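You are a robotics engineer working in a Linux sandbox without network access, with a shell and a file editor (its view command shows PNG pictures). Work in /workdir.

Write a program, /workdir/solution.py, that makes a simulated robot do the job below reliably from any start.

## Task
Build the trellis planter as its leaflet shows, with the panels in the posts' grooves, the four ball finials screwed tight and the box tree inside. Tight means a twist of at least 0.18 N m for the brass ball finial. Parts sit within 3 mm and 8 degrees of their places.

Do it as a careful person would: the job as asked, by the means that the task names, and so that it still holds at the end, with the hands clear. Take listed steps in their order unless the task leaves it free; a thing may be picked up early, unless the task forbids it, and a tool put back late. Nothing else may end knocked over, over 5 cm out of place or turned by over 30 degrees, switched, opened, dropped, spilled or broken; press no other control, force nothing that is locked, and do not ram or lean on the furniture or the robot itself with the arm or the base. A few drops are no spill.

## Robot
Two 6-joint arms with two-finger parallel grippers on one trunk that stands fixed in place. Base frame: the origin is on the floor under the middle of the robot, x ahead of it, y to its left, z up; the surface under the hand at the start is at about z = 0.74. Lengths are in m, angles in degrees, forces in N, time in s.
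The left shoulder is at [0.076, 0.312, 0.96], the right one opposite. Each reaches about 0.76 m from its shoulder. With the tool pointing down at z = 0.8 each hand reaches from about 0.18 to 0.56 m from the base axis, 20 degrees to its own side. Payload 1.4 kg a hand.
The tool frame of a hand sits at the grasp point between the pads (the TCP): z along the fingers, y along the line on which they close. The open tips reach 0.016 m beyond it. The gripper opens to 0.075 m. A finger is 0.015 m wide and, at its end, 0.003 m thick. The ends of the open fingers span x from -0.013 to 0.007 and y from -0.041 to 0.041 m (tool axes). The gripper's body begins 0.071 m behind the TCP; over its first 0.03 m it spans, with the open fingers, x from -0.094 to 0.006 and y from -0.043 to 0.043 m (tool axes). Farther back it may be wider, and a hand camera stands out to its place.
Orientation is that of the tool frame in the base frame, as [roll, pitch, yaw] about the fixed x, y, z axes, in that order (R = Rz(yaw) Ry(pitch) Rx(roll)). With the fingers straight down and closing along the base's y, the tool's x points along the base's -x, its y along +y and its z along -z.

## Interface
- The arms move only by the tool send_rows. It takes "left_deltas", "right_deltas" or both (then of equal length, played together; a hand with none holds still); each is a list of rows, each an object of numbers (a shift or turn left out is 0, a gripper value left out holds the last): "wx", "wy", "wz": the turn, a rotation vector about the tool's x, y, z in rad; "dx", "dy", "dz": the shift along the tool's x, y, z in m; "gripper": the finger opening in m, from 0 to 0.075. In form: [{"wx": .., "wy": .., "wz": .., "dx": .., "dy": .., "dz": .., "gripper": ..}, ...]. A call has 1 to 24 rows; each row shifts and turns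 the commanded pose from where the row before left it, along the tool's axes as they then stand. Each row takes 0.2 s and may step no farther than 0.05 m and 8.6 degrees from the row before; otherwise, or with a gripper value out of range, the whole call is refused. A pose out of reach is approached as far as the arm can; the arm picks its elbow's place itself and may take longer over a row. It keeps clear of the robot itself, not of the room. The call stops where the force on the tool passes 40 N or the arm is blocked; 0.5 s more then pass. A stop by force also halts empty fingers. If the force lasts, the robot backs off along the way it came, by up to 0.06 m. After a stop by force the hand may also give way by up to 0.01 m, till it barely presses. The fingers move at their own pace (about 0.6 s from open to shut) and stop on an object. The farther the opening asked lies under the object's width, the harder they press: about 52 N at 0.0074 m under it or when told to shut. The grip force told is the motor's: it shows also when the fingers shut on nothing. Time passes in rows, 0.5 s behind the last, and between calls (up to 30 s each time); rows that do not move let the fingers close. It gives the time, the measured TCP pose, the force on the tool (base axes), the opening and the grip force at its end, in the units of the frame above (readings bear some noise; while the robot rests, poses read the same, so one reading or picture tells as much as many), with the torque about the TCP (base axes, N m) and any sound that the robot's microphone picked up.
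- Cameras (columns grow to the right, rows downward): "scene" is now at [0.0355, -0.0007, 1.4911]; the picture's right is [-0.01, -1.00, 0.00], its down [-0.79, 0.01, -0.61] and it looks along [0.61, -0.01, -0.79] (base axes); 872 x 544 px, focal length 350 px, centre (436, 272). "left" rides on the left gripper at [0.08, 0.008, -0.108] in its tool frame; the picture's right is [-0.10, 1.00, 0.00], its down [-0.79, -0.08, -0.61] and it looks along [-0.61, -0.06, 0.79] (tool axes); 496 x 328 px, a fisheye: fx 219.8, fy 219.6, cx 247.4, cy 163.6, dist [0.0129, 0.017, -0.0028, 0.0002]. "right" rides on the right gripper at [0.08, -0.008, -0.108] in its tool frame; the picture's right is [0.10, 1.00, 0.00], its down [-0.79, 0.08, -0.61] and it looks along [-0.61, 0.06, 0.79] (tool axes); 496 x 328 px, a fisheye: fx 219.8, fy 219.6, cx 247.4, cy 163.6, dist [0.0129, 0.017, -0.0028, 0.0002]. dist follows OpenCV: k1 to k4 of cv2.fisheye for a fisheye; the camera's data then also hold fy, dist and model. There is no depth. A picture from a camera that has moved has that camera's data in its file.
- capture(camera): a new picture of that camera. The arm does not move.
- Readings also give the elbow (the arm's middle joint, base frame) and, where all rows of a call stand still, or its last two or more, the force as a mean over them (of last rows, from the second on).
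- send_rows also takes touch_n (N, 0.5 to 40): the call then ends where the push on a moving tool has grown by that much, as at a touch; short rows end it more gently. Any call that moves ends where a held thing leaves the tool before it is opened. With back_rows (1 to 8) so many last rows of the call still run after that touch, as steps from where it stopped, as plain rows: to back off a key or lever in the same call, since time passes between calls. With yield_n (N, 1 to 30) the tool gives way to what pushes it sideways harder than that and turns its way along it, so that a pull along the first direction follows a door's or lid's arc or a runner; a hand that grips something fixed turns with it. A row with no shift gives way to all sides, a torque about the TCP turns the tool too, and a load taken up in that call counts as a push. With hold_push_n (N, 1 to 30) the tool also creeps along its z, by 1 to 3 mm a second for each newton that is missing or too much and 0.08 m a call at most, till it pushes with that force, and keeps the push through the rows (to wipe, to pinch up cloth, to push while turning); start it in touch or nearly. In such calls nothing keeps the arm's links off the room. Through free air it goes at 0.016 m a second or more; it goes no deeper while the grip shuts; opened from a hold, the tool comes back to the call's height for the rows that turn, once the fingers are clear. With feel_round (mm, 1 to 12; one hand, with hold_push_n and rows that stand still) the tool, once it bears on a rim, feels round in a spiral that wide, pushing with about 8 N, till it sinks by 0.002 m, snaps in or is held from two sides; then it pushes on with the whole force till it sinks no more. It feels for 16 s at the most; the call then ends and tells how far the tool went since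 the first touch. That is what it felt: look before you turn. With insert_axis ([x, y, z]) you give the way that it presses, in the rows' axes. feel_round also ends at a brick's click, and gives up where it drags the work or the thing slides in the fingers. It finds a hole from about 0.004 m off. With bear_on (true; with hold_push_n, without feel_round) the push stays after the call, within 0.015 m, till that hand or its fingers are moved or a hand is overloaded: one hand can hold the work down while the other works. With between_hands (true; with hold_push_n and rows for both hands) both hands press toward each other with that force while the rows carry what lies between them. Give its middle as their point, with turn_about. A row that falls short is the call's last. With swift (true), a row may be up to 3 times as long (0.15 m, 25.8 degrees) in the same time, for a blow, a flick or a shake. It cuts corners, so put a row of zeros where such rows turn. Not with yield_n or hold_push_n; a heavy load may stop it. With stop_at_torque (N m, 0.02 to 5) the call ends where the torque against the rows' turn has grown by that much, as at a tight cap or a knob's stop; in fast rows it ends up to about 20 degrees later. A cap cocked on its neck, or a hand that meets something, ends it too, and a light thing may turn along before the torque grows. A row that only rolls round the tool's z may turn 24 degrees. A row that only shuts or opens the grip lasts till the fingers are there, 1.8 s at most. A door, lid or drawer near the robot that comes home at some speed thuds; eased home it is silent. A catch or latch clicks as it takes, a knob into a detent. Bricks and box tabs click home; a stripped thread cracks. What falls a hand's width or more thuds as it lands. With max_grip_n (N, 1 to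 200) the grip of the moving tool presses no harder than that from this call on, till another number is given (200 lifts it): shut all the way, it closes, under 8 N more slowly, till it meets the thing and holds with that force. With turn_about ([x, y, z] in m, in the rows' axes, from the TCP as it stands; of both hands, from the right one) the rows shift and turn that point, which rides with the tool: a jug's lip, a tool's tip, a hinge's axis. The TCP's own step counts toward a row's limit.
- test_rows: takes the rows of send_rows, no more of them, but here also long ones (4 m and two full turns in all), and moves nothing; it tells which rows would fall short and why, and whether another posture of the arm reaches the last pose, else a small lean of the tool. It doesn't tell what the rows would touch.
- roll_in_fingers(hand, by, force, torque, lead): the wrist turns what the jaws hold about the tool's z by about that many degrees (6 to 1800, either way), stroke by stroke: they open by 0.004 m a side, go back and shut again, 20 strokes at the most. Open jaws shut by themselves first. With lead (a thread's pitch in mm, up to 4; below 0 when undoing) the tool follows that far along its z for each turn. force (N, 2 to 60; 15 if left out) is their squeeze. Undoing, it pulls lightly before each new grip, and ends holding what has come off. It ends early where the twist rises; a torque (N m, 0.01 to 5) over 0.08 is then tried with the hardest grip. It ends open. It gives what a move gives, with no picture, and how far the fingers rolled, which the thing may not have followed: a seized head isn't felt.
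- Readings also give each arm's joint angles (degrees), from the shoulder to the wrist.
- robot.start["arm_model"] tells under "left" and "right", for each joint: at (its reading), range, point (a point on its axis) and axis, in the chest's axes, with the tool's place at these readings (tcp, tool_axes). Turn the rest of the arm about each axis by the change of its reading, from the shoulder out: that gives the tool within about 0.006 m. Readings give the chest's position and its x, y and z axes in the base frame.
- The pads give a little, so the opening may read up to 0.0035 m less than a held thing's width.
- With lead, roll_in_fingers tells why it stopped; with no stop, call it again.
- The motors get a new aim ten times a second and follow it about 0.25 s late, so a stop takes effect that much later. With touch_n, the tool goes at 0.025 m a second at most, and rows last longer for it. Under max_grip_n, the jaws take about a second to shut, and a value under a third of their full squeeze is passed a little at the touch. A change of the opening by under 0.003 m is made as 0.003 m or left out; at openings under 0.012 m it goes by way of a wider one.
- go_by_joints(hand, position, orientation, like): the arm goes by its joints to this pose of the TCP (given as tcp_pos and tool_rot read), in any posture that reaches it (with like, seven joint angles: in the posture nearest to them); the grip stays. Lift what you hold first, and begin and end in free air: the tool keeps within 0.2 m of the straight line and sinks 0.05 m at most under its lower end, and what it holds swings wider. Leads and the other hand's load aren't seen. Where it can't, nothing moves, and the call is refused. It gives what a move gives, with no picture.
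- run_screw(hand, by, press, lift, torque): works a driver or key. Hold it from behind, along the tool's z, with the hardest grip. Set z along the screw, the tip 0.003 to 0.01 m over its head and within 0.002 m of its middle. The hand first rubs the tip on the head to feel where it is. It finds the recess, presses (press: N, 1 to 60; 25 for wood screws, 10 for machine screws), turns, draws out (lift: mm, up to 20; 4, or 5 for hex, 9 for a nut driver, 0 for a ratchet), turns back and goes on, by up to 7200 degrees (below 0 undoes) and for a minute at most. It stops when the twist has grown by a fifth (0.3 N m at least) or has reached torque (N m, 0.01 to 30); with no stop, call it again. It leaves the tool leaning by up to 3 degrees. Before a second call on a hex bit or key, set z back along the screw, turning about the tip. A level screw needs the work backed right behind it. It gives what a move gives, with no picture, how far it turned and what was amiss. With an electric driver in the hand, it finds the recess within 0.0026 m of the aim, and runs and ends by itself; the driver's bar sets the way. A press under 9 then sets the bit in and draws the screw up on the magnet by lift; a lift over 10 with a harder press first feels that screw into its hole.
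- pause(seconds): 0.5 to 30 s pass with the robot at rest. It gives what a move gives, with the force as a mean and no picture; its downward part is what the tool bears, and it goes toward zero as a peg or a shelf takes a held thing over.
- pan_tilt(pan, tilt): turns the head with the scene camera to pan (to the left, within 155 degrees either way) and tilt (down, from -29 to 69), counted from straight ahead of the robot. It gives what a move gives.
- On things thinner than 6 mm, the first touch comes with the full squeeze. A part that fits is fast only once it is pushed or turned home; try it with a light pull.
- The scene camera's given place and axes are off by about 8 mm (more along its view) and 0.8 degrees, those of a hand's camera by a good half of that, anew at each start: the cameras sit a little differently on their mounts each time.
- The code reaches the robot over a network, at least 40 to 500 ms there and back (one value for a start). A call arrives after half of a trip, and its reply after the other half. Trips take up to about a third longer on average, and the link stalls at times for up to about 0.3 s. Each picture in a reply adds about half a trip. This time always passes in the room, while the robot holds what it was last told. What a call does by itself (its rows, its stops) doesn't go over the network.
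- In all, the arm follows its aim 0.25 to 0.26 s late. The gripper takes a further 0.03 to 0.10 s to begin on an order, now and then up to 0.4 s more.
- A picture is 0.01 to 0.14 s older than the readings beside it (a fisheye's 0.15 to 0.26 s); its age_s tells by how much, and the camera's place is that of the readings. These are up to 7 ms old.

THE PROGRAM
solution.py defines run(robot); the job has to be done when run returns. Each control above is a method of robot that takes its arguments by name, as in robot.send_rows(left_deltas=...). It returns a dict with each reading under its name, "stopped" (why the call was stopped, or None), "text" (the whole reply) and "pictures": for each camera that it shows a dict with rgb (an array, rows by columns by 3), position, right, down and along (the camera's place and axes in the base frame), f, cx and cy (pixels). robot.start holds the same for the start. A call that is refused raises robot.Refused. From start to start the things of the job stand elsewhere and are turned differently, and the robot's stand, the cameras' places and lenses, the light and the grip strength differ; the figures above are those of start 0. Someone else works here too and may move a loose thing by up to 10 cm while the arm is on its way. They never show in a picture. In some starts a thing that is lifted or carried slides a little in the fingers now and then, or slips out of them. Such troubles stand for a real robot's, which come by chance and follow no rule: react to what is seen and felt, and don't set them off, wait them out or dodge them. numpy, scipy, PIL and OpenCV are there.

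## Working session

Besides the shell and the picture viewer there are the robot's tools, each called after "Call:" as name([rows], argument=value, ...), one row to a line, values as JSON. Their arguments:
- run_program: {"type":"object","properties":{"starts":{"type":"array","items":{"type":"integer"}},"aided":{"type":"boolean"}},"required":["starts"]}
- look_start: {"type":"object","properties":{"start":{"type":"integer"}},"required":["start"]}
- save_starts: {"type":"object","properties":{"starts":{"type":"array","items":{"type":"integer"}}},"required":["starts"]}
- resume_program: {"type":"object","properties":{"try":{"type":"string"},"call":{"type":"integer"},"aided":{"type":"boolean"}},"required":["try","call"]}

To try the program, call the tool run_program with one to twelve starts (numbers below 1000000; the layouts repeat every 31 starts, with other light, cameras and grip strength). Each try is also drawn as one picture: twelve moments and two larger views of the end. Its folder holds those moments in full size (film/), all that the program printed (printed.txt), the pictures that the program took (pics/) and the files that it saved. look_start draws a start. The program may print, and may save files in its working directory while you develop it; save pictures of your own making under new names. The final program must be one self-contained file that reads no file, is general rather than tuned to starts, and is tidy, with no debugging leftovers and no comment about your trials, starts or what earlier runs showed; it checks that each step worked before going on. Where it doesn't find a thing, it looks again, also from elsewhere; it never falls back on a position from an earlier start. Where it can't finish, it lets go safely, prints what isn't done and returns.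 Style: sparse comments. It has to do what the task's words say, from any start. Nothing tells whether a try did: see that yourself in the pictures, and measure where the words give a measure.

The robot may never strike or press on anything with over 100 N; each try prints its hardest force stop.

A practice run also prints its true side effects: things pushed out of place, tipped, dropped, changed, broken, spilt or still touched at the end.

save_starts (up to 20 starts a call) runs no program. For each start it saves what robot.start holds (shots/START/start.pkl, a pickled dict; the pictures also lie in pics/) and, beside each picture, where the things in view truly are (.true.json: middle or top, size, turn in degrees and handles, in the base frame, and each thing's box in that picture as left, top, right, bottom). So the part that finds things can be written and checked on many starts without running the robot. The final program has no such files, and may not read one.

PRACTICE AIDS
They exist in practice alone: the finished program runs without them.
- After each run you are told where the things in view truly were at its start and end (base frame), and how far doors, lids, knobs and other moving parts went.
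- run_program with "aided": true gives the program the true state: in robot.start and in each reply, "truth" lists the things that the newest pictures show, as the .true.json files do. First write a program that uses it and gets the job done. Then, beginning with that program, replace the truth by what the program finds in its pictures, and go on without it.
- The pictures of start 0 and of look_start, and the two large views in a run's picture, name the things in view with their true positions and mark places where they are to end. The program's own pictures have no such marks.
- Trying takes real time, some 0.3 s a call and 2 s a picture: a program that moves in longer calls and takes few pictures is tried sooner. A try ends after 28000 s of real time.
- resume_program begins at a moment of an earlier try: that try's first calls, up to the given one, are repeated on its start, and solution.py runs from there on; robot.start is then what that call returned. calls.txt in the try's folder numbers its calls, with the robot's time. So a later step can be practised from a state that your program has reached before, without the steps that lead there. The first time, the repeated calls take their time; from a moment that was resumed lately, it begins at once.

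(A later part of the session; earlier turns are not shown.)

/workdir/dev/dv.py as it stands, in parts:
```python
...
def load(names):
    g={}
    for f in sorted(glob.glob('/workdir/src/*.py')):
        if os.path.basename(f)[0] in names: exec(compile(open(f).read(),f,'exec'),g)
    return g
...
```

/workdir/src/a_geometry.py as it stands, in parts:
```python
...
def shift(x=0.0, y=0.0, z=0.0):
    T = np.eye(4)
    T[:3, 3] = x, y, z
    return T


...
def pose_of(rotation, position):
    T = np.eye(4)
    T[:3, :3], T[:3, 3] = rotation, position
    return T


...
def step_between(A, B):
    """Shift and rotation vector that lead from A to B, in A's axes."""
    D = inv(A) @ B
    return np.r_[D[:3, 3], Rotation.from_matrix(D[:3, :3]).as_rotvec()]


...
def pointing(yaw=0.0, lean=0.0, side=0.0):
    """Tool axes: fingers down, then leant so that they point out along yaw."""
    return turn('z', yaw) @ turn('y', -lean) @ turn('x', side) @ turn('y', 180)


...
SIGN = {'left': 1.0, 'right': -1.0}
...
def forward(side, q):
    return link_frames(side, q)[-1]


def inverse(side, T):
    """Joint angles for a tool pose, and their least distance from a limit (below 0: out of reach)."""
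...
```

```bash
cd /workdir; cat src/d_vision.py; cat dev/dv.py; cat dev/cal1.py; cat dev/collect.py
```

```text
# ---------------------------------------------------------------- pictures and fitting

class Body:
    """Something with a pose. `spread` is how far a fit may move it (shifts, turns), about `pivot`."""

    def __init__(self, shape, pose, spread=None, pivot=(0.0, 0.0, 0.0)):
        self.shape, self.pose, self.spread, self.pivot = shape, pose.copy(), spread, shift(*pivot)

    def move(self, step):
        self.pose = self.pose @ self.pivot @ step_pose(step) @ inv(self.pivot)

    @property
    def at(self):
        return self.pose[:3, 3]


def spread(shifts, turns):
    return np.r_[np.broadcast_to(shifts, 3) * MM, np.radians(np.broadcast_to(turns, 3))]


class View(Body):
    """A picture with its camera."""

    def __init__(self, picture):
        axes = np.column_stack([picture['right'], picture['down'], picture['along']])
        super().__init__(None, pose_of(Rotation.from_matrix(axes).as_matrix(), picture['position']))
        self.rgb = picture['rgb'].astype(np.float32)
        self.focal = np.array([picture['f'], picture.get('fy', picture['f'])])
        self.centre = np.array([picture['cx'], picture['cy']]) - 0.5
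        self.dist = picture.get('dist')
        self.free = np.zeros(self.rgb.shape[:2], np.uint8)
        self.free[4:-4, 4:-4] = 1
        if self.dist is not None:
            rows, cols = np.indices(self.free.shape)
            self.free[np.hypot(cols - self.centre[0], rows - self.centre[1]) > 1.09 * self.focal[0]] = 0

    def bend(self, theta):
        k, t2 = self.dist, theta ** 2
        return theta * (1 + t2 * (k[0] + t2 * (k[1] + t2 * (k[2] + t2 * k[3]))))

    def lens(self, points):
        """Pixels of points given in the camera's frame."""
        if self.dist is None:
            return points[..., :2] / np.maximum(points[..., 2:], 1e-3) * self.focal + self.centre
        r = np.maximum(np.hypot(points[..., 0], points[..., 1]), 1e-9)
        scale = self.bend(np.minimum(np.arctan2(r, points[..., 2]), 1.6)) / r
        return points[..., :2] * scale[..., None] * self.focal + self.centre

    def pixels(self, points):
        return self.lens(apply(inv(self.pose), points))

    def rays(self, pixels):
        xy = (np.asarray(pixels, float) - self.centre) / self.focal
        z = np.ones_like(xy[..., :1])
        if self.dist is not None:
            r = np.maximum(np.linalg.norm(xy, axis=-1, keepdims=True), 1e-9)
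            theta = r.copy()
            for _ in range(5):
                theta *= r / self.bend(theta)
            xy, z = xy * np.sin(theta) / r, np.cos(theta)
        return unit(np.concatenate([xy, z], -1)) @ self.pose[:3, :3].T

    def on_level(self, pixels, z):
        rays = self.rays(pixels)
        return self.at + rays * ((z - self.at[2]) / np.minimum(rays[..., 2:], -1e-3))

    def look_up(self, image, pixels):
        height, width = image.shape[:2]
        cols = np.clip(pixels[..., 0] + 0.5, 0, width - 1).astype(int)
        rows = np.clip(pixels[..., 1] + 0.5, 0, height - 1).astype(int)
        return image[rows, cols]

    def sample(self, image, pixels):
        flat = pixels.reshape(len(pixels), -1, 2).astype(np.float32)
        values = cv2.remap(image, flat, None, cv2.INTER_CUBIC, borderMode=cv2.BORDER_REPLICATE)
        return values.reshape(pixels.shape[:-1] + image.shape[2:])


class Edges:
    """The edge samples of one body that a view should show."""

    def __init__(self, view, body, others=()):
        self.view, self.body = view, body
        eye = apply(inv(body.pose), view.at)
        rows = body.shape.edges_from(eye)
        world = apply(body.pose, rows[:, :3])
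        uv = view.pixels(world)
        along = view.pixels(apply(body.pose, rows[:, :3] + 1e-4 * rows[:, 3:6])) - uv
        outward = view.pixels(apply(body.pose, rows[:, :3] + 1e-4 * rows[:, 6:9])) - uv
        normal = unit(along[:, ::-1] * [1, -1])
        normal *= np.where((normal * outward).sum(1) < 0, -1, 1)[:, None]
        keep = (view.look_up(view.free, uv) > 0) & ~body.shape.hides(eye, rows[:, :3])
        for other in others:
            if other is not body:
                to_other = inv(other.pose)
                keep &= ~other.shape.hides(apply(to_other, view.at), apply(to_other, world))
        density = np.clip(np.linalg.norm(along, axis=1) * body.shape.spacing / 1e-4 / 2.5, 0.1, 1.3)
        self.points, self.tangents, self.uv, self.normal = rows[keep, :3], rows[keep, 3:6], uv[keep], normal[keep]
        self.weight, self.rim = (rows[:, 9] * density)[keep], rows[keep, 10] > 0

    def measure(self, reach):
        """Finds, across each sample, the likeliest edge of the picture."""
        self.found, self.strength = self.uv.copy(), np.zeros(len(self.uv))
        if not len(self.uv):
            return
        s = np.arange(-np.ceil(reach) - 1.5, np.ceil(reach) + 1.6, 0.5)
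        tangent = self.normal[:, ::-1] * [1, -1]
        grid = (self.uv[:, None, None] + s[None, :, None, None] * self.normal[:, None, None]
                + np.array([-1.2, 0, 1.2])[None, None, :, None] * tangent[:, None, None])
        profile = self.view.sample(self.view.rgb, grid).mean(2)
        slope = np.linalg.norm(profile[:, 3:] + profile[:, 2:-1] - profile[:, 1:-2] - profile[:, :-3], axis=2) / 2
        s = (s[1:-2] + s[2:-1]) / 2
        before, peak, after = slope[:, :-2], slope[:, 1:-1], slope[:, 2:]
        offset = s[1:-1] + 0.25 * (before - after) / np.minimum(before - 2 * peak + after, -1e-6)
        strength = peak ** 2 / (peak ** 2 + 9.0 ** 2) * ((peak >= before) & (peak > after))
        score = strength * np.sqrt(peak) * np.exp(-(offset / reach) ** 2 * 1.5) * (np.abs(offset) < reach + 0.5)
        best = np.arange(len(score)), score.argmax(1)
        self.strength = strength[best] * (score[best] > 0)
        self.found = self.uv + self.normal * np.where(self.strength > 0, offset[best], 0)[:, None]

    def misses(self):
        uv = self.view.pixels(apply(self.body.pose, self.points))
        return ((self.found - uv) * self.normal).sum(1)

    def gradients(self):
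        """How the samples move across their edges for a small step of the body and of the view."""
        world = apply(self.body.pose, self.points)
        uv = self.view.pixels(world)
        slope = np.column_stack([((self.view.pixels(world + 1e-5 * axis) - uv) * self.normal).sum(1) / 1e-5
                                 for axis in np.eye(3)])
        result = []
        for thing, sign in ((self.body, 1), (self.view, -1)):
            frame = thing.pose @ thing.pivot
            local = sign * slope @ frame[:3, :3]
            result.append((thing, np.c_[local, np.cross(apply(inv(frame), world), local)]))
        return result

    def agreement(self, within=1.0):
        """Share of the expected edges that the picture shows where they should be."""
        hit = self.strength * (np.abs(self.misses()) < within)
        return float((hit * self.weight).sum() / (self.weight.sum() + 1.0))


EDGE_NOISE = 0.8


def fit(views, bodies, screens=(), reaches=(5, 3, 2, 1.3, 1.3), priors=None):
    """Moves the views and bodies that have a spread until the bodies' edges lie on the pictures' edges."""
    loose = [thing for thing in (*views, *bodies) if thing.spread is not None]
    where = {thing: slice(6 * i, 6 * i + 6) for i, thing in enumerate(loose)}
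    priors = {thing: (priors or {}).get(thing, thing.pose) @ thing.pivot for thing in loose}
    stiffness = np.concatenate([1 / thing.spread ** 2 for thing in loose] + [[]])
    for reach in reaches:
        sets = [Edges(view, body, (*bodies, *screens)) for view in views for body in bodies]
        for edges in sets:
            edges.measure(reach)
        for scale in (0.5 * reach, 0.35 * reach, 0.3 * reach) if loose else ():
            H = np.diag(stiffness)
            g = stiffness * np.concatenate([step_between(t.pose @ t.pivot, priors[t]) for t in loose])
            for edges in sets:
                miss = edges.misses()
                J = np.zeros((len(miss), len(g)))
                for thing, gradient in edges.gradients():
                    if thing in where:
                        J[:, where[thing]] = gradient
                w = edges.weight * edges.strength / (1 + (miss / scale) ** 2) / EDGE_NOISE ** 2
                H += J.T @ (J * w[:, None])
                g += J.T @ (w * miss)
            step = np.linalg.solve(H, g)
            for thing in loose:
                thing.move(step[where[thing]])
    if loose:
        covariance = np.linalg.inv(H)
        for thing in loose:
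            thing.covariance = covariance[where[thing], where[thing]]
    return sets


def edge_maps(view, blur):
    """How clearly the picture has an edge, for each of eight directions of its normal."""
    maps = view.__dict__.setdefault('maps', {})
    if blur not in maps:
        smooth = cv2.GaussianBlur(view.rgb, (0, 0), 0.8)
        gx, gy = cv2.Sobel(smooth, -1, 1, 0, scale=1 / 8), cv2.Sobel(smooth, -1, 0, 1, scale=1 / 8)
        xx, xy, yy = (gx * gx).sum(2), (gx * gy).sum(2), (gy * gy).sum(2)
        power = xx + yy
        clear = view.free / (power + 8.0 ** 2)
        layers = []
        for a in np.arange(8) * np.pi / 8:
            layer = np.maximum((xx - yy) * np.cos(2 * a) + 2 * xy * np.sin(2 * a) - 0.4 * power, 0) * clear / 0.6
            layer = cv2.GaussianBlur(layer.astype(np.float32), (0, 0), blur)
            layers.append(layer - 0.7 * cv2.GaussianBlur(layer, (0, 0), 3 * blur + 3))
        maps[blur] = np.stack(layers, -1)
    return maps[blur]


def edge_scores(view, points, tangents, weights, moves, blur):
    """Mean edge evidence for world points under each of several rigid moves."""
    maps, scores = edge_maps(view, blur), []
    to_camera = (inv(view.pose) @ moves).astype(np.float32)
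    both = np.vstack([points, points + 1e-3 * tangents]).astype(np.float32)
    for part in np.array_split(to_camera, len(moves) * len(points) // 200000 + 1):
        uv = view.lens(both @ part[:, :3, :3].transpose(0, 2, 1) + part[:, None, :3, 3])
        uv, along = uv[:, :len(points)], uv[:, len(points):] - uv[:, :len(points)]
        layer = np.rint(np.arctan2(along[..., 0], -along[..., 1]) * 8 / np.pi).astype(int) % 8
        cols = np.clip(uv[..., 0] + 0.5, 0, maps.shape[1] - 1).astype(int)
        rows = np.clip(uv[..., 1] + 0.5, 0, maps.shape[0] - 1).astype(int)
        scores.append(maps[rows, cols, layer] @ weights / weights.sum())
    return np.concatenate(scores)
import glob,pickle,json,sys,os
def load(names):
    g={}
    for f in sorted(glob.glob('/workdir/src/*.py')):
        if os.path.basename(f)[0] in names: exec(compile(open(f).read(),f,'exec'),g)
    return g
import cv2,numpy as np
def overlay(view,sets,s=3,box=None,found=False):
    im=cv2.resize(np.clip(view.rgb,0,255).astype(np.uint8)[...,::-1],None,fx=s,fy=s,interpolation=cv2.INTER_CUBIC)
    for e in sets:
        if e.view is not view or not len(e.uv): continue
        P=e.body.pose
        uv=view.pixels(e.points@P[:3,:3].T+P[:3,3])
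        ok=(np.abs(e.misses())<1)&(e.strength>.3) if hasattr(e,'found') else np.ones(len(uv),bool)
        for p,k in zip(uv,ok):
            cv2.circle(im,tuple(np.int32((p+.5)*s*16-8)),12 if s<3 else 16,(255,255,0) if k else (255,0,255),-1,cv2.LINE_AA,4)
    if box: im=im[int(box[1]*s):int(box[3]*s),int(box[0]*s):int(box[2]*s)]
    return im
def mosaic(ims, cols, out=None):
    h=max(i.shape[0] for i in ims); w=max(i.shape[1] for i in ims)
    rows=(len(ims)+cols-1)//cols
    M=np.zeros((rows*h,cols*w,3),np.uint8)
    for k,i in enumerate(ims):
        M[(k//cols)*h:(k//cols)*h+i.shape[0],(k%cols)*w:(k%cols)*w+i.shape[1]]=i
    if out: cv2.imwrite(out,M)
    return M
np.set_printoptions(suppress=True,linewidth=170,precision=2)
from dv import *
globals().update(load('abd'))
import itertools,time
def base_shape(p):
    s=Shape()
    h=p['half']*MM;top=p['top']*MM;a=p['a']*MM;w=p['w']*MM
    s.outline(square(h),top,UP);s.outline(square(p['half0']*MM),0,-UP);s.uprights(square(h),0,top,.3)
    s.block([-h+.0005,-h+.0005,0],[h-.0005,h-.0005,top-.0005])
    s.circle(np.array([0,0,p['rz']*MM]),p['ro']*MM,UP,1,.5);s.circle(np.array([0,0,p['rz']*MM]),p['ri']*MM,UP,-1,.5)
    for c in square(a):
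        s.uprights(square(w,centre=c),top+.002,.095,.5)
        s.cones.append((c,.112,p['r']*MM,.132,p['r']*MM,1.))
        s.block([*(c-w+.0004),top],[*(c+w-.0004),.105])
    return s
P0=dict(half=76,half0=76,top=14,a=56,w=3.7,r=2.5,rz=19,ro=31,ri=28)
def rough_mask(v):
    cv2.fillPoly(v.free,[np.array([[188,130],[200,130],[205,255],[305,250],[303,122],[318,122],[430,235],[400,330],[130,330],[100,235]])],0)
def lock(v,bodies,ang=7,roll=6):
    E=[Edges(v,b,bodies) for b in bodies]
    pts=np.vstack([apply(e.body.pose,e.points) for e in E]);tan=np.vstack([e.tangents@e.body.pose[:3,:3].T for e in E]);w=np.concatenate([e.weight for e in E])
    k=max(1,len(pts)//200);pts,tan,w=pts[::k],tan[::k],w[::k]
    g=np.array(list(itertools.product(np.arange(-ang,ang+.1,.7),np.arange(-ang,ang+.1,.7),np.arange(-roll,roll+.1,2),(-.008,0,.008))))
    M=np.tile(np.eye(4),(len(g),1,1));M[:,:3,:3]=Rotation.from_rotvec(g[:,:3],degrees=True).as_matrix();M[:,2,3]=g[:,3]
    sc=edge_scores(v,pts,tan,w,v.pose@M@inv(v.pose),1.5)
    v.pose=v.pose@inv(M[sc.argmax()]);return sc.max(),g[sc.argmax()]
if __name__=='__main__':
  out=[];ims=[]
  for st in (0,19,22):
    L=pickle.load(open(f'/workdir/runs/008_start{st}/log.pkl','rb'))
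    t=[t for t in L[-11]['truth']+L[1]['truth'] if t['name']=='slate base'][0]
    B=Body(base_shape(P0),standing(*t['centre'][:2],TABLE,t['yaw']))
    for l in L:
        if l['tag']!='base': continue
        v=View(l['pic']);rough_mask(v);T0=v.pose.copy();t0=time.time()
        sc,g=lock(v,[B]);v.spread=spread(15,5)
        E=fit([v],[B],priors={v:T0})
        st6=step_between(T0,v.pose)
        print(st,l['cam'],'%.2f %.2f'%(sc,E[0].agreement()),st6[:3]*1000,np.degrees(st6[3:]),'%.1f'%(time.time()-t0)) if st==19 else None
        out.append((st,l,v.pose,B.pose,E[0].agreement()))
        if st==19: ims.append(overlay(v,E,1.5,(50,0,450,260)))
  pickle.dump(out,open('/workdir/dev/cal1.pkl','wb'))
  mosaic(ims[::4],3,'/workdir/v/a.png')

import pickle
class Simple:
    def __init__(s,robot):
        s.robot=robot;s.r=robot.start;s.log=[];s.aim={h:s.read(h) for h in SIGN}
    def read(s,h): return pose_of(Rotation.from_euler('xyz',s.r[h+'_tool_rot'],degrees=True).as_matrix(),s.r[h+'_tcp_pos'])
    def extra(s,r):
        keys=('time:','left_','right_','chest','head pan','left joints allow','right joints allow')
        return [l for l in r['text'].split('\n') if not l.startswith(keys)]
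    def go(s,h,T,settle=3,grip=None):
        q0=inverse(h,s.aim[h])[0];q1,m=inverse(h,T)
        if m<1: print('unreachable',np.round(T[:3,3],3),m);return False
        d,a=apart(s.aim[h],T);n=int(max(d/.03,a/6,np.abs(q1-q0).max()/7))+1
        rows=[];P=s.aim[h];st=step_between(P,T)
        for i in range(n):
            Q=s.aim[h]@step_pose(st*(i+1)/n)
            rows.append(dict(zip(('dx','dy','dz','wx','wy','wz'),map(float,step_between(P,Q)))));P=Q
        if grip is not None: rows[0]['gripper']=grip
        rows+=[dict(dx=0.)]*settle
        for i in range(0,len(rows),24):
            s.r=s.robot.send_rows(**{h+'_deltas':rows[i:i+24]})
            e=s.extra(s.r)
            if e: print(e)
        s.aim[h]=T
        if e:
            s.r=s.robot.go_by_joints(hand=h,position=list(map(float,T[:3,3])),orientation=list(map(float,Rotation.from_matrix(T[:3,:3]).as_euler('xyz',degrees=True))))
        return True
    def cap(s,c,tag=''):
        r=s.robot.capture(camera=c)
        s.log.append(dict(cam=c,tag=tag,pic=r['pictures'][c],truth=r.get('truth'),read={k:v for k,v in s.r.items() if k not in('pictures','truth')},aim={h:s.aim[h].copy() for h in SIGN}))
    def save(s): pickle.dump(s.log,open('log.pkl','wb'))
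def run(robot):
    s=Simple(robot)
    rng=np.random.default_rng(1)
    th={}
    for t in robot.start['truth']: th.setdefault(t['name'],[]).append(t)
    b=np.array(th['slate base'][0]['centre'])
    for h in SIGN:
        home=shift(.27,.42*SIGN[h],.98)@pointing(0,10)
        s.go(h,home);s.cap(h,'home')
        n=0
        while n<18:
            yaw=rng.uniform(-100,50)*SIGN[h];lean=rng.uniform(-5,55);side=rng.uniform(-25,25)
            R=pointing(yaw,lean,side)
            rel=np.array([rng.uniform(-.02,.08),rng.uniform(-.08,.08),rng.uniform(.06,.2)])
            p=np.array([b[0],b[1],.77])-R[:3,:3]@rel
            T=shift(*p)@R
            cam=apply(T,[.09,0,-.108])
            if p[2]<.915 or cam[2]<.93 or inverse(h,T)[1]<5 or p[1]*SIGN[h]<-.05 or p[0]>.58: continue
            s.go(h,T);s.cap(h,'base');n+=1
        s.go(h,home)
    s.cap('scene')
    p=th['grooved corner post'][0];c=p['centre'];yaw=p['yaw']+90
    h='left'
    for lean,back,up,dy in((30,.06,.07,0),(45,.05,.05,0),(45,.05,.05,-.03),(20,.03,.09,0)):
        R=pointing(yaw,lean);camp=apply(standing(c[0],c[1],.834,yaw),[-back,dy,up])
        s.go(h,shift(*(camp-R[:3,:3]@[.08,.008,-.108]))@R);s.cap(h,'post')
    s.go(h,shift(.35,.3,.98)@pointing(0,20))
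    c=apply(standing(b[0],b[1],.873,th['slate base'][0]['yaw']+90),[-.056,.056,0])
    for lean,back,up,yaw in((50,.07,.01,-10),(50,.06,.0,-45)):
        R=pointing(yaw,lean);camp=apply(standing(*c,yaw),[-back,0,up+.03])
        s.go(h,shift(*(camp-R[:3,:3]@[.08,.008,-.108]))@R);s.cap(h,'rod')
    s.go(h,shift(.35,.2,.98)@pointing(0,20))
    for g in (.05,.024,.0,.075):
        s.go(h,shift(.3,.3,.98)@pointing(0,0),grip=g,settle=5);s.cap(h,'fingers')
        s.go('right',shift(.3,-.3,.98)@pointing(0,0),grip=g,settle=5);s.cap('right','fingers')
    s.save()
```

View /workdir/start0/pics/000_scene.png

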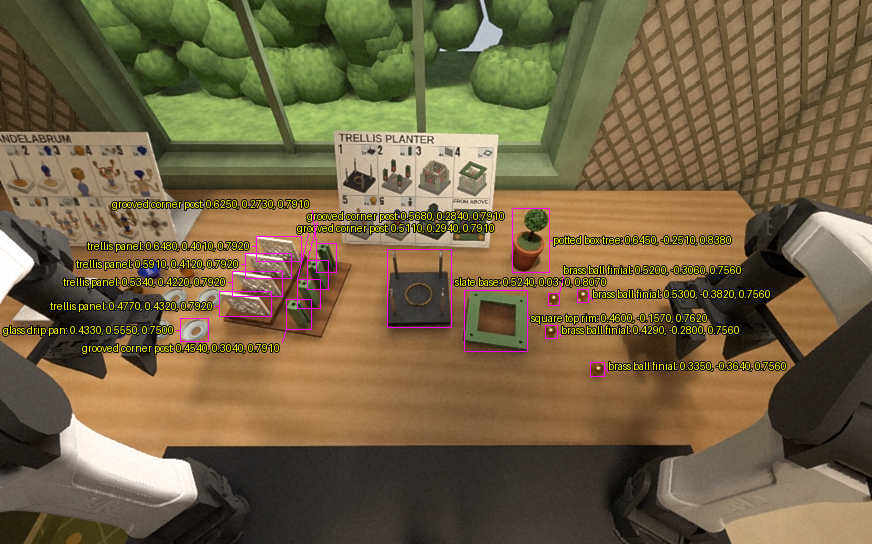

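```bash
cd /workdir; cat dev/cal3.py; cat dev/cal4.py; cat dev/cal6.py; cat dev/cal7.py; cat dev/shapecal.py; python -c "
import json
for t in json.load(open('shots/0/pics/000_scene.true.json'))['things'] if isinstance(json.load(open('shots/0/pics/000_scene.true.json')),dict) else json.load(open('shots/0/pics/000_scene.true.json')): print(t)"
```

```text
from shapecal import *
import cal1
D=pickle.load(open('cal1.pkl','rb'))
def truth(st): 
    th={}
    for t in json.load(open(f'/workdir/shots/{st}/pics/000_scene.true.json'))['things']: th.setdefault(t['name'],[]).append(t)
    return th
def rim(p):
    s=Shape();h=.071;i=p['i']*MM;t=p['t']*MM
    s.outline(square(h),.01,UP);s.outline(square(h),.01-t,-UP);s.uprights(square(h),0.001,.009)
    s.outline(square(i)[::-1],.01,UP)
    for c in square(p['a']*MM): s.circle(np.r_[c,.01],p['r']*MM,UP,-1,2)
    s.block([-h+.0005,-h+.0005,0.0005],[h-.0005,h-.0005,.0095])
    return [(s,np.eye(4))]
def post(p):
    s=Shape(.002);h=p['h']*MM;g=p['g']*MM;d=p['d']*MM;b=p['b']*MM
    o=np.array([[-h,-h],[h,-h],[h,-g],[d,-g],[d,g],[h,g],[h,h],[g,h],[g,d],[-g,d],[-g,h],[-h,h]])
    s.outline(o,.086,UP);s.outline(square(b)[::-1],.086,UP);s.uprights(o,.001,.085);s.outline(o,0,-UP,.3)
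    e=.0004
    s.block([-h+e,-h+e,e],[h-e,h-e,.086-e])
    return s
if __name__=='__main__':
  items=[]
  for st,l,T,B,ag in D:
    t=truth(st)['square top rim'][0];G=standing(*t['centre'][:2],.757,t['yaw'])
    v=View(l['pic']);cal1.rough_mask(v);v.pose=T;v.spread=spread(10,2)
    b=Body(rim(dict(i=41,t=10,a=56,r=3.5))[0][0],G);e=Edges(v,b)
    if l['cam']=='right' and e.weight.sum()>230:
        cal1.lock(v,[b],2.1,2);items.append((v,G,()))
  print(len(items))
  p,sets=calibrate(rim,dict(i=41,t=10,a=56,r=3.5),['i','t','a','r'],items,reaches=(3,3,2,2,1.5,1.2,1.2))
  def zoom(v,s):
    uv=np.vstack([e.uv for e in s]);lo=np.maximum(uv.min(0)-15,0);return overlay(v,s,4,(*lo,*(lo+[150,170])))
  ims=[zoom(items[i][0],sets[i]) for i in (0,1,2)]
  items=[]
  for st in (0,19,22):
    ps=truth(st)['grooved corner post']
    for l in pickle.load(open(f'/workdir/runs/008_start{st}/log.pkl','rb')):
        if l['tag']!='post': continue
        v=View(l['pic']);cal1.rough_mask(v);v.spread=spread(20,4)
        c=np.mean([p['centre'] for p in ps],0);d=np.subtract(ps[3]['centre'],ps[0]['centre'])
        G=standing(*c[:2],.748,np.degrees(np.arctan2(d[1],d[0])))
        mk=lambda p:[(post(p),standing((k-1.5)*p['pitch']*MM,0,0,-90+90*k)) for k in range(4)]
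        P=dict(h=12,g=3.7,d=7.45,b=4.55,pitch=58)
        bs=[Body(s,G@T) for s,T in mk(P)]
        cal1.lock(v,bs);E=fit([v],bs,reaches=(8,6,5,3,2,2));a=E[0].agreement();print(round(a,2),end=' ')
        if a>.6: items.append((v,G,()))
  p,sets=calibrate(mk,P,['g','d','b','pitch'],items,reaches=(3,3,2,2,1.5,1.2,1.2))
  ims+=[zoom(items[i][0],sets[i]) for i in (0,1,2)]
  mosaic(ims,3,'../v/a.png')
from shapecal import *
import cal1
from cal3 import truth
from scipy.optimize import least_squares
D=pickle.load(open('cal1.pkl','rb'))
def base():
    s=Shape();h=.0753;top=.018;a=.056;w=.004
    s.outline(square(h),top,UP);s.outline(square(h+.0003),0,-UP,.3);s.uprights(square(h),0.002,top-.002,.3)
    s.block([-h+.0005,-h+.0005,0],[h-.0005,h-.0005,top-.0005])
    s.circle(np.array([0,0,.023]),.0319,UP,-1,.3)
    for c in square(a):
        s.uprights(square(w,centre=c),.02,.095,.5)
        s.cones.append((c,.112,.0025,.131,.0025,1.))
        s.block([*(c-w+.0004),top],[*(c+w-.0004),.105])
    return s
if __name__=='__main__':
  S=base();out=[]
  for st,l,T,B,ag in D:
    v=View(l['pic']);T0=v.pose.copy();cal1.rough_mask(v);v.pose=T;v.spread=spread(30,8)
    E=fit([v],[Body(S,B)],reaches=(8,6,5,4,3,2,1.5,1.3))
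    h=l['cam'];r=l['read'];tool=pose_of(Rotation.from_euler('xyz',r[h+'_tool_rot'],degrees=True).as_matrix(),r[h+'_tcp_pos'])
    out.append(dict(st=st,h=h,T0=T0,T=v.pose,B=B,ag=E[0].agreement(),cov=v.covariance,tool=tool,aim=l['aim'][h],q=np.delete(r[h+'_joint angles'],2)))
  pickle.dump(out,open('cal4.pkl','wb'))
  print(np.array([o['ag'] for o in out]))
  for st in (0,19,22):
    for h in SIGN:
        O=[o for o in out if o['st']==st and o['h']==h]
        M=np.array([step_between(np.eye(4),inv(o['tool'])@o['T0']) for o in O]);print(st,h,M.mean(0)[:3]*1000,np.degrees(M.mean(0)[3:]),M.std(0)[:3]*1000)
        d=np.array([step_between(o['T0'],o['T']) for o in O]);print('   err mean',d.mean(0)[:3]*1000,np.degrees(d.mean(0)[3:]),'sd',d.std(0)[:3]*1000,np.degrees(d.std(0)[3:]))
        e=np.array([inverse(h,o['aim'])[0]-inverse(h,o['tool'])[0] for o in O]);print('   lag mean',e.mean(0),'abs',np.abs(e).mean(0),'max',e.max(0),'min',e.min(0))
from shapecal import *
import itertools
from scipy.optimize import least_squares
from scipy.sparse import lil_matrix
import cal5
p0=pickle.load(open('finger.pkl','rb'))
ZO=[14,6,-4,-16,-30,-42];ZI=[14,5,-8,-30]
def lines(x):
    o=np.c_[x[0:6],x[6:12],ZO];i=np.c_[x[12:16],x[16:20],ZI];t=np.array([[x[0],x[16]+.4,x[20]],[x[0],x[6]-.4,x[20]]])
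    segs=[(a,b,6,0) for a,b in zip(o,o[1:])]+[(a,b,8,1) for a,b in zip(i,i[1:])]+[(t[0],t[1],2,2)]
    P=[];T=[];K=[]
    for a,b,n,k in segs:
        for f in (np.arange(n)+.5)/n: P.append(a+f*(b-a));T.append(unit(b-a));K.append(k)
    return np.array(P)*MM,np.array(T),np.array(K)
def pts(x,gap):
    P,T,K=lines(x);P=P+[0,gap/2,0]
    return np.vstack([P,P*[1,-1,1]]),np.vstack([T,T*[1,-1,1]]),np.r_[K,K]
def shape(x,gap):
    s=Shape(.0015);P,T,K=pts(x,gap)
    for p,t,k in zip(P,T,K): s.rows.append(np.r_[p,t,.6,0,-.8,0,0,0,1,0])
    return s
x0=np.r_[[6]*6,[p0['y%d'%i] for i in range(6)],p0['x0'],-20,-29,p0['x2'],0,0,0,0,16.]
groups=[]
for st in range(31):
    d=pickle.load(open(f'../shots/{st}/start.pkl','rb'))
    L=pickle.load(open(f'/workdir/runs/008_start{st}/log.pkl','rb')) if st in (0,19,22) else []
    for h in SIGN:
        v=View(d['pictures'][h]);tool=pose_of(Rotation.from_euler('xyz',d[h+'_tool_rot'],degrees=True).as_matrix(),d[h+'_tcp_pos'])
        nom=inv(tool)@v.pose;v.pose=nom.copy();P,T,K=pts(x0,.075)
        g=np.array(list(itertools.product(*[np.arange(-12,12.1,1)*MM]*2,np.arange(-24,12.1,2)*MM)))
        Ms=np.tile(np.eye(4),(len(g),1,1));Ms[:,:3,3]=g@v.pose[:3,:3].T
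        sc=edge_scores(v,P,T,np.ones(len(P)),Ms,1.5)
        vs=[(v,d[h+'_finger_gap'])]+[(View(l['pic']),l['read'][h+'_finger_gap']) for l in L if l['tag']=='fingers' and l['cam']==h and l['read'][h+'_finger_gap']>.01]
        groups.append(dict(st=st,h=h,nom=nom,e=step_between(nom,inv(Ms[sc.argmax()])@nom),vs=vs))
x=x0.copy();sd=spread((3.5,3.5,5),.5)
for reach in (4,3,2)+(1.5,)*22:
    for G in groups:
        G['m']=[]
        for v,gap in G['vs']:
            v.pose=G['nom']@step_pose(G['e']);e=Edges(v,Body(shape(x,gap),np.eye(4)));e.measure(reach);G['m'].append(e)
    def res_g(G,x,e6):
        T=inv(G['nom']@step_pose(e6));out=[e6/sd*.5]
        for (v,gap),e in zip(G['vs'],G['m']):
            out.append(((v.lens(apply(T,pts(x,gap)[0]))-e.found)*e.normal).sum(1)*e.strength)
        return np.concatenate(out)
    for it in range(2):
        H=np.diag(np.r_[[3.]*6,[.01]*6,[.01]*4,[.01]*4,30.]);H[0,0]=30;b=H@(x0-x);keep=[]
        for G in groups:
            r=res_g(G,x,G['e']);Jx=np.array([(res_g(G,x+.01*u,G['e'])-r)/.01 for u in np.eye(21)]).T;Je=np.array([(res_g(G,x,G['e']+1e-5*u)-r)/1e-5 for u in np.eye(6)]).T
            w=1/(1+(r/(.3*reach))**2);w[:6]=1
            A=np.linalg.inv(Je.T@(Je*w[:,None]));B=Jx.T@(Je*w[:,None]);ge=-Je.T@(w*r)
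            H=H+Jx.T@(Jx*w[:,None])-B@A@B.T;b=b-Jx.T@(w*r)-B@A@ge;keep.append((A,B,ge))
        dx=np.linalg.solve(H,b);x=x+dx
        for G,(A,B,ge) in zip(groups,keep): G['e']=G['e']+A@(ge-B.T@dx)
    E=np.array([G['e'] for G in groups]);print(reach,x,'\n  mean',E.mean(0)[:3]*1000,np.degrees(E.mean(0)[3:]),'sd',E.std(0)[:3]*1000,np.degrees(E.std(0)[3:]),'rms',np.mean([np.median(np.abs(res_g(G,x,G['e'])[6:])) for G in groups]))
pickle.dump((x,{(G['st'],G['h']):(G['nom'],G['e']) for G in groups}),open('cal6.pkl','wb'))
for h in SIGN: print(h,np.round(np.mean([step_between(np.eye(4),G['nom']) for G in groups if G['h']==h],0),5).tolist())
mosaic([overlay(G['vs'][k][0],[G['m'][k]],3,(130,110,370,230)) for G,k in ((groups[0],0),(groups[0],2),(groups[5],0),(groups[39],2))],2,'../v/a.png')
from shapecal import *
from scipy.optimize import least_squares
D=pickle.load(open('cal4.pkl','rb'));x,MT=pickle.load(open('cal6.pkl','rb'))
def torques(h,q):
    F=link_frames(h,q)
    masses=[(1,apply(F[1],[0,0,.13]),1.3),(2,apply(F[2],[.12,0,.05]),1.0),(3,apply(F[3],[.02,0,-.05]),.45),(4,apply(F[4],[0,0,-.02]),.35),(5,apply(F[6],[-.035,0,-.09]),.7)]
    s=SIGN[h];axes=[-s*F[0][:3,2],F[1][:3,1],F[2][:3,1],F[3][:3,1],s*F[4][:3,0],s*F[5][:3,2]]
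    return np.array([sum(np.cross(p-F[j][:3,3],[0,0,-9.81*m])@axes[j] for k,p,m in masses if k>=j) for j in range(6)])
keys=[(st,h) for st in (0,19,22) for h in SIGN]
for o in D:
    nom,e=MT[o['st'],o['h']];o['mount']=nom@step_pose(e)
    o['qr']=inverse(o['h'],o['T0']@inv(nom))[0];o['tau']=torques(o['h'],o['qr']);o['dir']=np.sign(inverse(o['h'],o['aim'])[0]-o['qr'])
if __name__=='__main__':
  sy=[]
  for st in (0,19,22):
    O=[o for o in D if o['st']==st and o['ag']>.6]
    def dq(o,b):
        G=o['B']@standing(b[0]*MM,b[1]*MM,0,b[2])@inv(o['B'])
        return inverse(o['h'],G@o['T']@inv(o['mount']))[0]-o['qr']
    for h in SIGN:
        A=[o for o in O if o['h']==h]
        def res(p,use):
            out=[]
            for o in A:
                q=o['qr']+p[:6]+use[0]*p[6:12]*o['tau']+use[1]*p[12:18]*o['dir']+use[2]*p[18:24]*np.tanh(o['tau']/.1)
                G=o['B']@standing(p[24]*MM,p[25]*MM,0,p[26])@inv(o['B'])
                tool=forward(h,q);true=G@o['T']@inv(o['mount']@step_pose(np.r_[p[27:30]*MM,np.radians(p[30:33])]))
                b=apply(inv(true),o['B'][:3,3]+[0,0,.06]);s=step_between(true@shift(*b),tool@shift(*b));out.append(np.r_[s[:3]*1000,np.degrees(s[3:])*3])
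            return np.r_[np.concatenate(out),p[:24]*.3,p[24:27]/.3,p[27:30]/1,p[30:33]/.3]
        for use in ((0,0,0),(1,0,0),(1,1,0),(1,1,1)):
            r=least_squares(res,np.zeros(33),args=(use,),loss='soft_l1');e=r.fun[:-33].reshape(-1,6)
            if use in((0,0,0),(1,1,0)): print(st,h,use,'rms mm',e[:,:3].std(0),'deg',e[:,3:].std(0)/3,'off',r.x[:6],*(['sag',r.x[6:12],'dir',r.x[12:18],'mount',r.x[27:]] if use[0] else []))
            else: print('     ',use,e[:,:3].std(0),e[:,3:].std(0)/3,r.x[18:24] if use[2] else '')
  print(np.mean([o['tau'] for o in D],0),np.std([o['tau'] for o in D],0))
from dv import *
globals().update(load('abd'))
def calibrate(make,p,free,items,reaches=(3,2,1.5,1.2,1.2),verbose=True):
    """make(p)->list of (shape, local pose); items: (view, pose of group, screens). view poses are refit."""
    p=dict(p)
    for reach in reaches:
        parts=make(p);dparts=[make({**p,k:p[k]+.01}) for k in free]
        H=np.eye(len(free))*1e-1;g=np.zeros(len(free));ag=[];allsets=[];res=[]
        for v,G,scr in items:
            bodies=[Body(s,G@T) for s,T in parts]
            sets=fit([v],bodies,scr,reaches=(reach,reach),priors={v:v.pose.copy()});allsets.append(sets)
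            Js=[];ws=[];ms=[]
            for bi,e in enumerate(sets):
                if not len(e.uv): continue
                eye=apply(inv(e.body.pose),v.at);rows=e.body.shape.edges_from(eye)[:,:3]
                idx=np.linalg.norm(rows[None]-e.points[:,None],axis=2).argmin(1)
                uv=v.pixels(apply(e.body.pose,rows[idx]));cols=[]
                for dp in dparts:
                    r2=dp[bi][0].edges_from(eye)[:,:3]
                    if len(r2)!=len(rows): cols=None;break
                    cols.append(((v.pixels(apply(G@dp[bi][1],r2[idx]))-uv)*e.normal).sum(1)/.01)
                if cols is None: continue
                m=e.misses();Js.append(np.c_[np.array(cols).T,e.gradients()[1][1]]);ms.append(m);ws.append(e.weight*e.strength/(1+(m/(.35*reach))**2))
                ag.append(e.agreement())
            if not Js: continue
            J=np.vstack(Js);w=np.concatenate(ws);m=np.concatenate(ms);n=len(free)
            A=J.T@(J*w[:,None]);b=J.T@(w*m);A[n:,n:]+=np.diag(1/v.spread**2)
            K=A[:n,n:]@np.linalg.inv(A[n:,n:]);H+=A[:n,:n]-K@A[n:,:n];g+=b[:n]-K@b[n:];res.append(np.sqrt((w*m*m).sum()/w.sum()))
        d=np.linalg.solve(H,g)
        for k,x in zip(free,d): p[k]+=x*1.2
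        if verbose: print(reach,'agree %.3f rms %.3f'%(np.mean(ag),np.mean(res)),{k:round(float(p[k]),2) for k in free})
    return p,allsets
{'name': 'slate base', 'centre': [0.524, 0.031, 0.807], 'size': [0.152, 0.152, 0.133], 'yaw': -89.0, 'tilt': 0, 'foot_top_z': [0.74, 0.873], 'box': [387, 249, 451, 327]}
{'name': 'grooved corner post', 'centre': [0.454, 0.304, 0.791], 'size': [0.024, 0.024, 0.086], 'yaw': -100.0, 'tilt': 0, 'foot_top_z': [0.748, 0.834], 'box': [286, 299, 311, 329]}
{'name': 'trellis panel', 'centre': [0.477, 0.432, 0.792], 'size': [0.095, 0.006, 0.085], 'yaw': -100.0, 'tilt': 0, 'foot_top_z': [0.75, 0.835], 'box': [219, 291, 271, 316]}
{'name': 'grooved corner post', 'centre': [0.511, 0.294, 0.791], 'size': [0.024, 0.024, 0.086], 'yaw': -10.0, 'tilt': 0, 'foot_top_z': [0.748, 0.834], 'box': [297, 279, 320, 308]}
{'name': 'trellis panel', 'centre': [0.534, 0.422, 0.792], 'size': [0.095, 0.006, 0.085], 'yaw': -100.0, 'tilt': 0, 'foot_top_z': [0.75, 0.835], 'box': [232, 271, 282, 296]}
{'name': 'grooved corner post', 'centre': [0.568, 0.284, 0.791], 'size': [0.024, 0.024, 0.086], 'yaw': 80.0, 'tilt': 0, 'foot_top_z': [0.748, 0.834], 'box': [307, 260, 328, 289]}
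{'name': 'trellis panel', 'centre': [0.591, 0.412, 0.792], 'size': [0.095, 0.006, 0.085], 'yaw': -100.0, 'tilt': 0, 'foot_top_z': [0.75, 0.835], 'box': [245, 253, 291, 278]}
{'name': 'grooved corner post', 'centre': [0.625, 0.273, 0.791], 'size': [0.024, 0.024, 0.086], 'yaw': 170.0, 'tilt': 0, 'foot_top_z': [0.748, 0.834], 'box': [316, 243, 336, 272]}
{'name': 'trellis panel', 'centre': [0.648, 0.401, 0.792], 'size': [0.095, 0.006, 0.085], 'yaw': -100.0, 'tilt': 0, 'foot_top_z': [0.75, 0.835], 'box': [256, 236, 301, 261]}
{'name': 'square top rim', 'centre': [0.46, -0.157, 0.762], 'size': [0.142, 0.142, 0.01], 'yaw': -99.0, 'tilt': 0, 'foot_top_z': [0.757, 0.767], 'box': [464, 290, 527, 351]}
{'name': 'potted box tree', 'centre': [0.645, -0.251, 0.838], 'size': [0.078, 0.078, 0.195], 'yaw': -94.0, 'tilt': 0, 'foot_top_z': [0.74, 0.935], 'box': [512, 208, 549, 272]}
{'name': 'brass ball finial', 'centre': [0.429, -0.28, 0.756], 'size': [0.027, 0.025, 0.033], 'yaw': -66.0, 'tilt': 0, 'foot_top_z': [0.74, 0.773], 'box': [545, 325, 557, 338]}
{'name': 'brass ball finial', 'centre': [0.335, -0.364, 0.756], 'size': [0.027, 0.025, 0.033], 'yaw': -105.0, 'tilt': 0, 'foot_top_z': [0.74, 0.773], 'box': [590, 362, 604, 376]}
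{'name': 'brass ball finial', 'centre': [0.52, -0.306, 0.756], 'size': [0.027, 0.025, 0.033], 'yaw': -75.0, 'tilt': 0, 'foot_top_z': [0.74, 0.773], 'box': [548, 293, 559, 305]}
{'name': 'brass ball finial', 'centre': [0.53, -0.382, 0.756], 'size': [0.027, 0.025, 0.033], 'yaw': -115.0, 'tilt': 0, 'foot_top_z': [0.74, 0.773], 'box': [577, 289, 588, 302]}
{'name': 'glass drip pan', 'centre': [0.433, 0.555, 0.75], 'size': [0.056, 0.056, 0.021], 'yaw': -90.0, 'tilt': 0, 'foot_top_z': [0.74, 0.761], 'box': [180, 318, 208, 341]}
```

```bash
cd /workdir; cat > dev/stair.py <<'E'

import pickle
def run(robot):
    log=[]
    cmd={}
    def read(r,h): return pose_of(Rotation.from_euler('xyz',r[h+'_tool_rot'],degrees=True).as_matrix(),r[h+'_tcp_pos'])
    T0={'left':shift(.33,.05,.9)@pointing(-30,10),'right':shift(.5,-.3,.92)@pointing(0,25)}
    for h in SIGN:
        T=T0[h];robot.go_by_joints(hand=h,position=list(map(float,T[:3,3])),orientation=list(map(float,Rotation.from_matrix(T[:3,:3]).as_euler('xyz',degrees=True))));cmd[h]=T
    q0={h:inverse(h,T0[h])[0] for h in SIGN}
    def send(ds,tag):
        rows={}
        for h in SIGN:
            rows[h+'_deltas']=[]
            for d in ds:
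                T=forward(h,q0[h]+d);rows[h+'_deltas'].append(dict(zip(('dx','dy','dz','wx','wy','wz'),map(float,step_between(cmd[h],T)))));cmd[h]=T
        r=robot.send_rows(**rows)
        log.append(dict(tag=tag,d=ds[-1],t=r['time'],q={h:inverse(h,read(r,h))[0]-q0[h] for h in SIGN},f={h:np.r_[r[h+'_force'],r[h+'_moment']] for h in SIGN},text=r['text']))
    band=np.array([.3,1.2,1.1,.9,.6,.6]);s=np.array([1,1,-1,-1,1,1])
    z=np.zeros(6)
    send([z,z,z],'a')
    for x in np.r_[np.arange(0,2.5,.1),np.arange(2.5,-2.5,-.1),np.arange(-2.5,2.5,.2)]:
        send([s*x*np.maximum(band,.5)],'stair')
    for k in range(3): send([s*2.3*np.maximum(band,.5)]*3,'wait')
    rng=np.random.default_rng(0)
    for k in range(10):
        c=rng.uniform(-1,1,6)
        seq=[]
        for i,a in enumerate(np.linspace(.6,-.4,8)): seq+=[c+s*(-1)**i*np.maximum(band+a*np.maximum(band,.5),0)]*2
        send([c]+seq+[c],'dither')
    pickle.dump(log,open('log.pkl','wb'))
E
cat src/a_geometry.py dev/stair.py > solution.py
python - <<'E'
import sys;sys.path.insert(0,'dev')
from dv import *
globals().update(load('a'))
for st in range(31):
    th={}
    for t in json.load(open(f'shots/{st}/pics/000_scene.true.json'))['things']: th.setdefault(t['name'],[]).append(t)
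    P=th.get('trellis panel',[]);out=[]
    for p in P:
        n=np.array([-np.sin(np.radians(p['yaw'])),np.cos(np.radians(p['yaw']))]);d=np.array(p['centre'][:2])-[.06,.3]
        out.append((round(abs(n@d),3),round(np.hypot(*d),3)))
    g=lambda n:[ (*t['centre'][:2],t['yaw']) for t in th.get(n,[])]
    print(st,np.array(out[-1:]).tolist(),len(P),'near post',g('grooved corner post')[:1],'base',g('slate base'),'rim',g('square top rim'))
E
```

```text
0 [[0.562, 0.597]] 4 near post [(0.454, 0.304, -100.0)] base [(0.524, 0.031, -89.0)] rim [(0.46, -0.157, -99.0)]
1 [[0.459, 0.507]] 4 near post [(0.354, 0.257, -115.0)] base [(0.527, 0.024, -92.0)] rim [(0.473, -0.174, -80.0)]
2 [[0.409, 0.41]] 4 near post [(0.315, 0.242, -77.0)] base [(0.545, 0.043, -92.0)] rim [(0.422, -0.175, -112.0)]
3 [[0.477, 0.481]] 4 near post [(0.405, 0.21, -73.0)] base [(0.56, 0.013, -125.0)] rim [(0.519, -0.192, -93.0)]
4 [[0.479, 0.489]] 4 near post [(0.433, 0.213, -66.0)] base [(0.545, -0.007, -84.0)] rim [(0.531, -0.193, -97.0)]
5 [[0.526, 0.534]] 4 near post [(0.463, 0.189, -73.0)] base [(0.546, 0.028, -81.0)] rim [(0.465, -0.158, -86.0)]
6 [[0.545, 0.553]] 4 near post [(0.432, 0.286, -87.0)] base [(0.515, 0.027, -90.0)] rim [(0.373, -0.179, -118.0)]
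7 [[0.501, 0.502]] 4 near post [(0.395, 0.247, -83.0)] base [(0.538, 0.015, -88.0)] rim [(0.409, -0.187, -74.0)]
8 [[0.478, 0.48]] 4 near post [(0.365, 0.214, -90.0)] base [(0.549, -0.036, -86.0)] rim [(0.507, -0.217, -101.0)]
9 [[0.523, 0.524]] 4 near post [(0.416, 0.212, -86.0)] base [(0.563, 0.033, -102.0)] rim [(0.472, -0.171, -65.0)]
10 [[0.464, 0.482]] 4 near post [(0.349, 0.269, -96.0)] base [(0.552, 0.035, -100.0)] rim [(0.385, -0.176, -99.0)]
11 [[0.47, 0.472]] 4 near post [(0.368, 0.252, -81.0)] base [(0.55, 0.022, -60.0)] rim [(0.465, -0.177, -91.0)]
12 [[0.551, 0.556]] 4 near post [(0.429, 0.211, -96.0)] base [(0.554, 0.011, -117.0)] rim [(0.449, -0.198, -85.0)]
13 [[0.514, 0.535]] 4 near post [(0.482, 0.177, -67.0)] base [(0.566, -0.032, -114.0)] rim [(0.522, -0.228, -94.0)]
14 [[0.545, 0.548]] 4 near post [(0.425, 0.201, -94.0)] base [(0.537, -0.002, -107.0)] rim [(0.515, -0.203, -88.0)]
15 [[0.413, 0.444]] 4 near post [(0.3, 0.291, -100.0)] base [(0.555, 0.016, -123.0)] rim [(0.478, -0.19, -87.0)]
16 [[0.43, 0.473]] 4 near post [(0.323, 0.283, -109.0)] base [(0.534, 0.027, -66.0)] rim [(0.446, -0.186, -105.0)]
17 [[0.391, 0.453]] 4 near post [(0.298, 0.314, -111.0)] base [(0.566, 0.026, -56.0)] rim [(0.352, -0.131, -108.0)]
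18 [[0.461, 0.498]] 4 near post [(0.353, 0.303, -101.0)] base [(0.554, 0.041, -128.0)] rim [(0.479, -0.176, -91.0)]
19 [[0.478, 0.479]] 4 near post [(0.379, 0.192, -83.0)] base [(0.51, -0.007, -92.0)] rim [(0.424, -0.192, -97.0)]
20 [[0.429, 0.442]] 4 near post [(0.397, 0.21, -62.0)] base [(0.563, 0.014, -123.0)] rim [(0.453, -0.183, -90.0)]
21 [[0.41, 0.41]] 4 near post [(0.328, 0.225, -74.0)] base [(0.564, 0.009, -93.0)] rim [(0.447, -0.19, -89.0)]
22 [[0.475, 0.475]] 4 near post [(0.372, 0.204, -84.0)] base [(0.522, -0.011, -81.0)] rim [(0.388, -0.201, -85.0)]
23 [[0.434, 0.489]] 4 near post [(0.337, 0.297, -111.0)] base [(0.545, 0.013, -103.0)] rim [(0.463, -0.181, -81.0)]
24 [[0.432, 0.462]] 4 near post [(0.319, 0.273, -104.0)] base [(0.563, 0.009, -90.0)] rim [(0.415, -0.187, -107.0)]
25 [[0.467, 0.482]] 4 near post [(0.348, 0.245, -99.0)] base [(0.523, 0.022, -81.0)] rim [(0.454, -0.182, -77.0)]
26 [[0.455, 0.456]] 4 near post [(0.351, 0.226, -84.0)] base [(0.521, 0.079, -88.0)] rim [(0.456, -0.107, -103.0)]
27 [[0.516, 0.535]] 4 near post [(0.482, 0.191, -66.0)] base [(0.563, 0.027, -78.0)] rim [(0.343, -0.147, -119.0)]
28 [[0.521, 0.522]] 4 near post [(0.42, 0.274, -78.0)] base [(0.541, -0.008, -96.0)] rim [(0.558, -0.194, -85.0)]
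29 [[0.522, 0.545]] 4 near post [(0.494, 0.182, -66.0)] base [(0.618, 0.016, -79.0)] rim [(0.459, -0.166, -87.0)]
30 [[0.494, 0.558]] 4 near post [(0.403, 0.258, -119.0)] base [(0.526, 0.006, -104.0)] rim [(0.464, -0.184, -90.0)]
```

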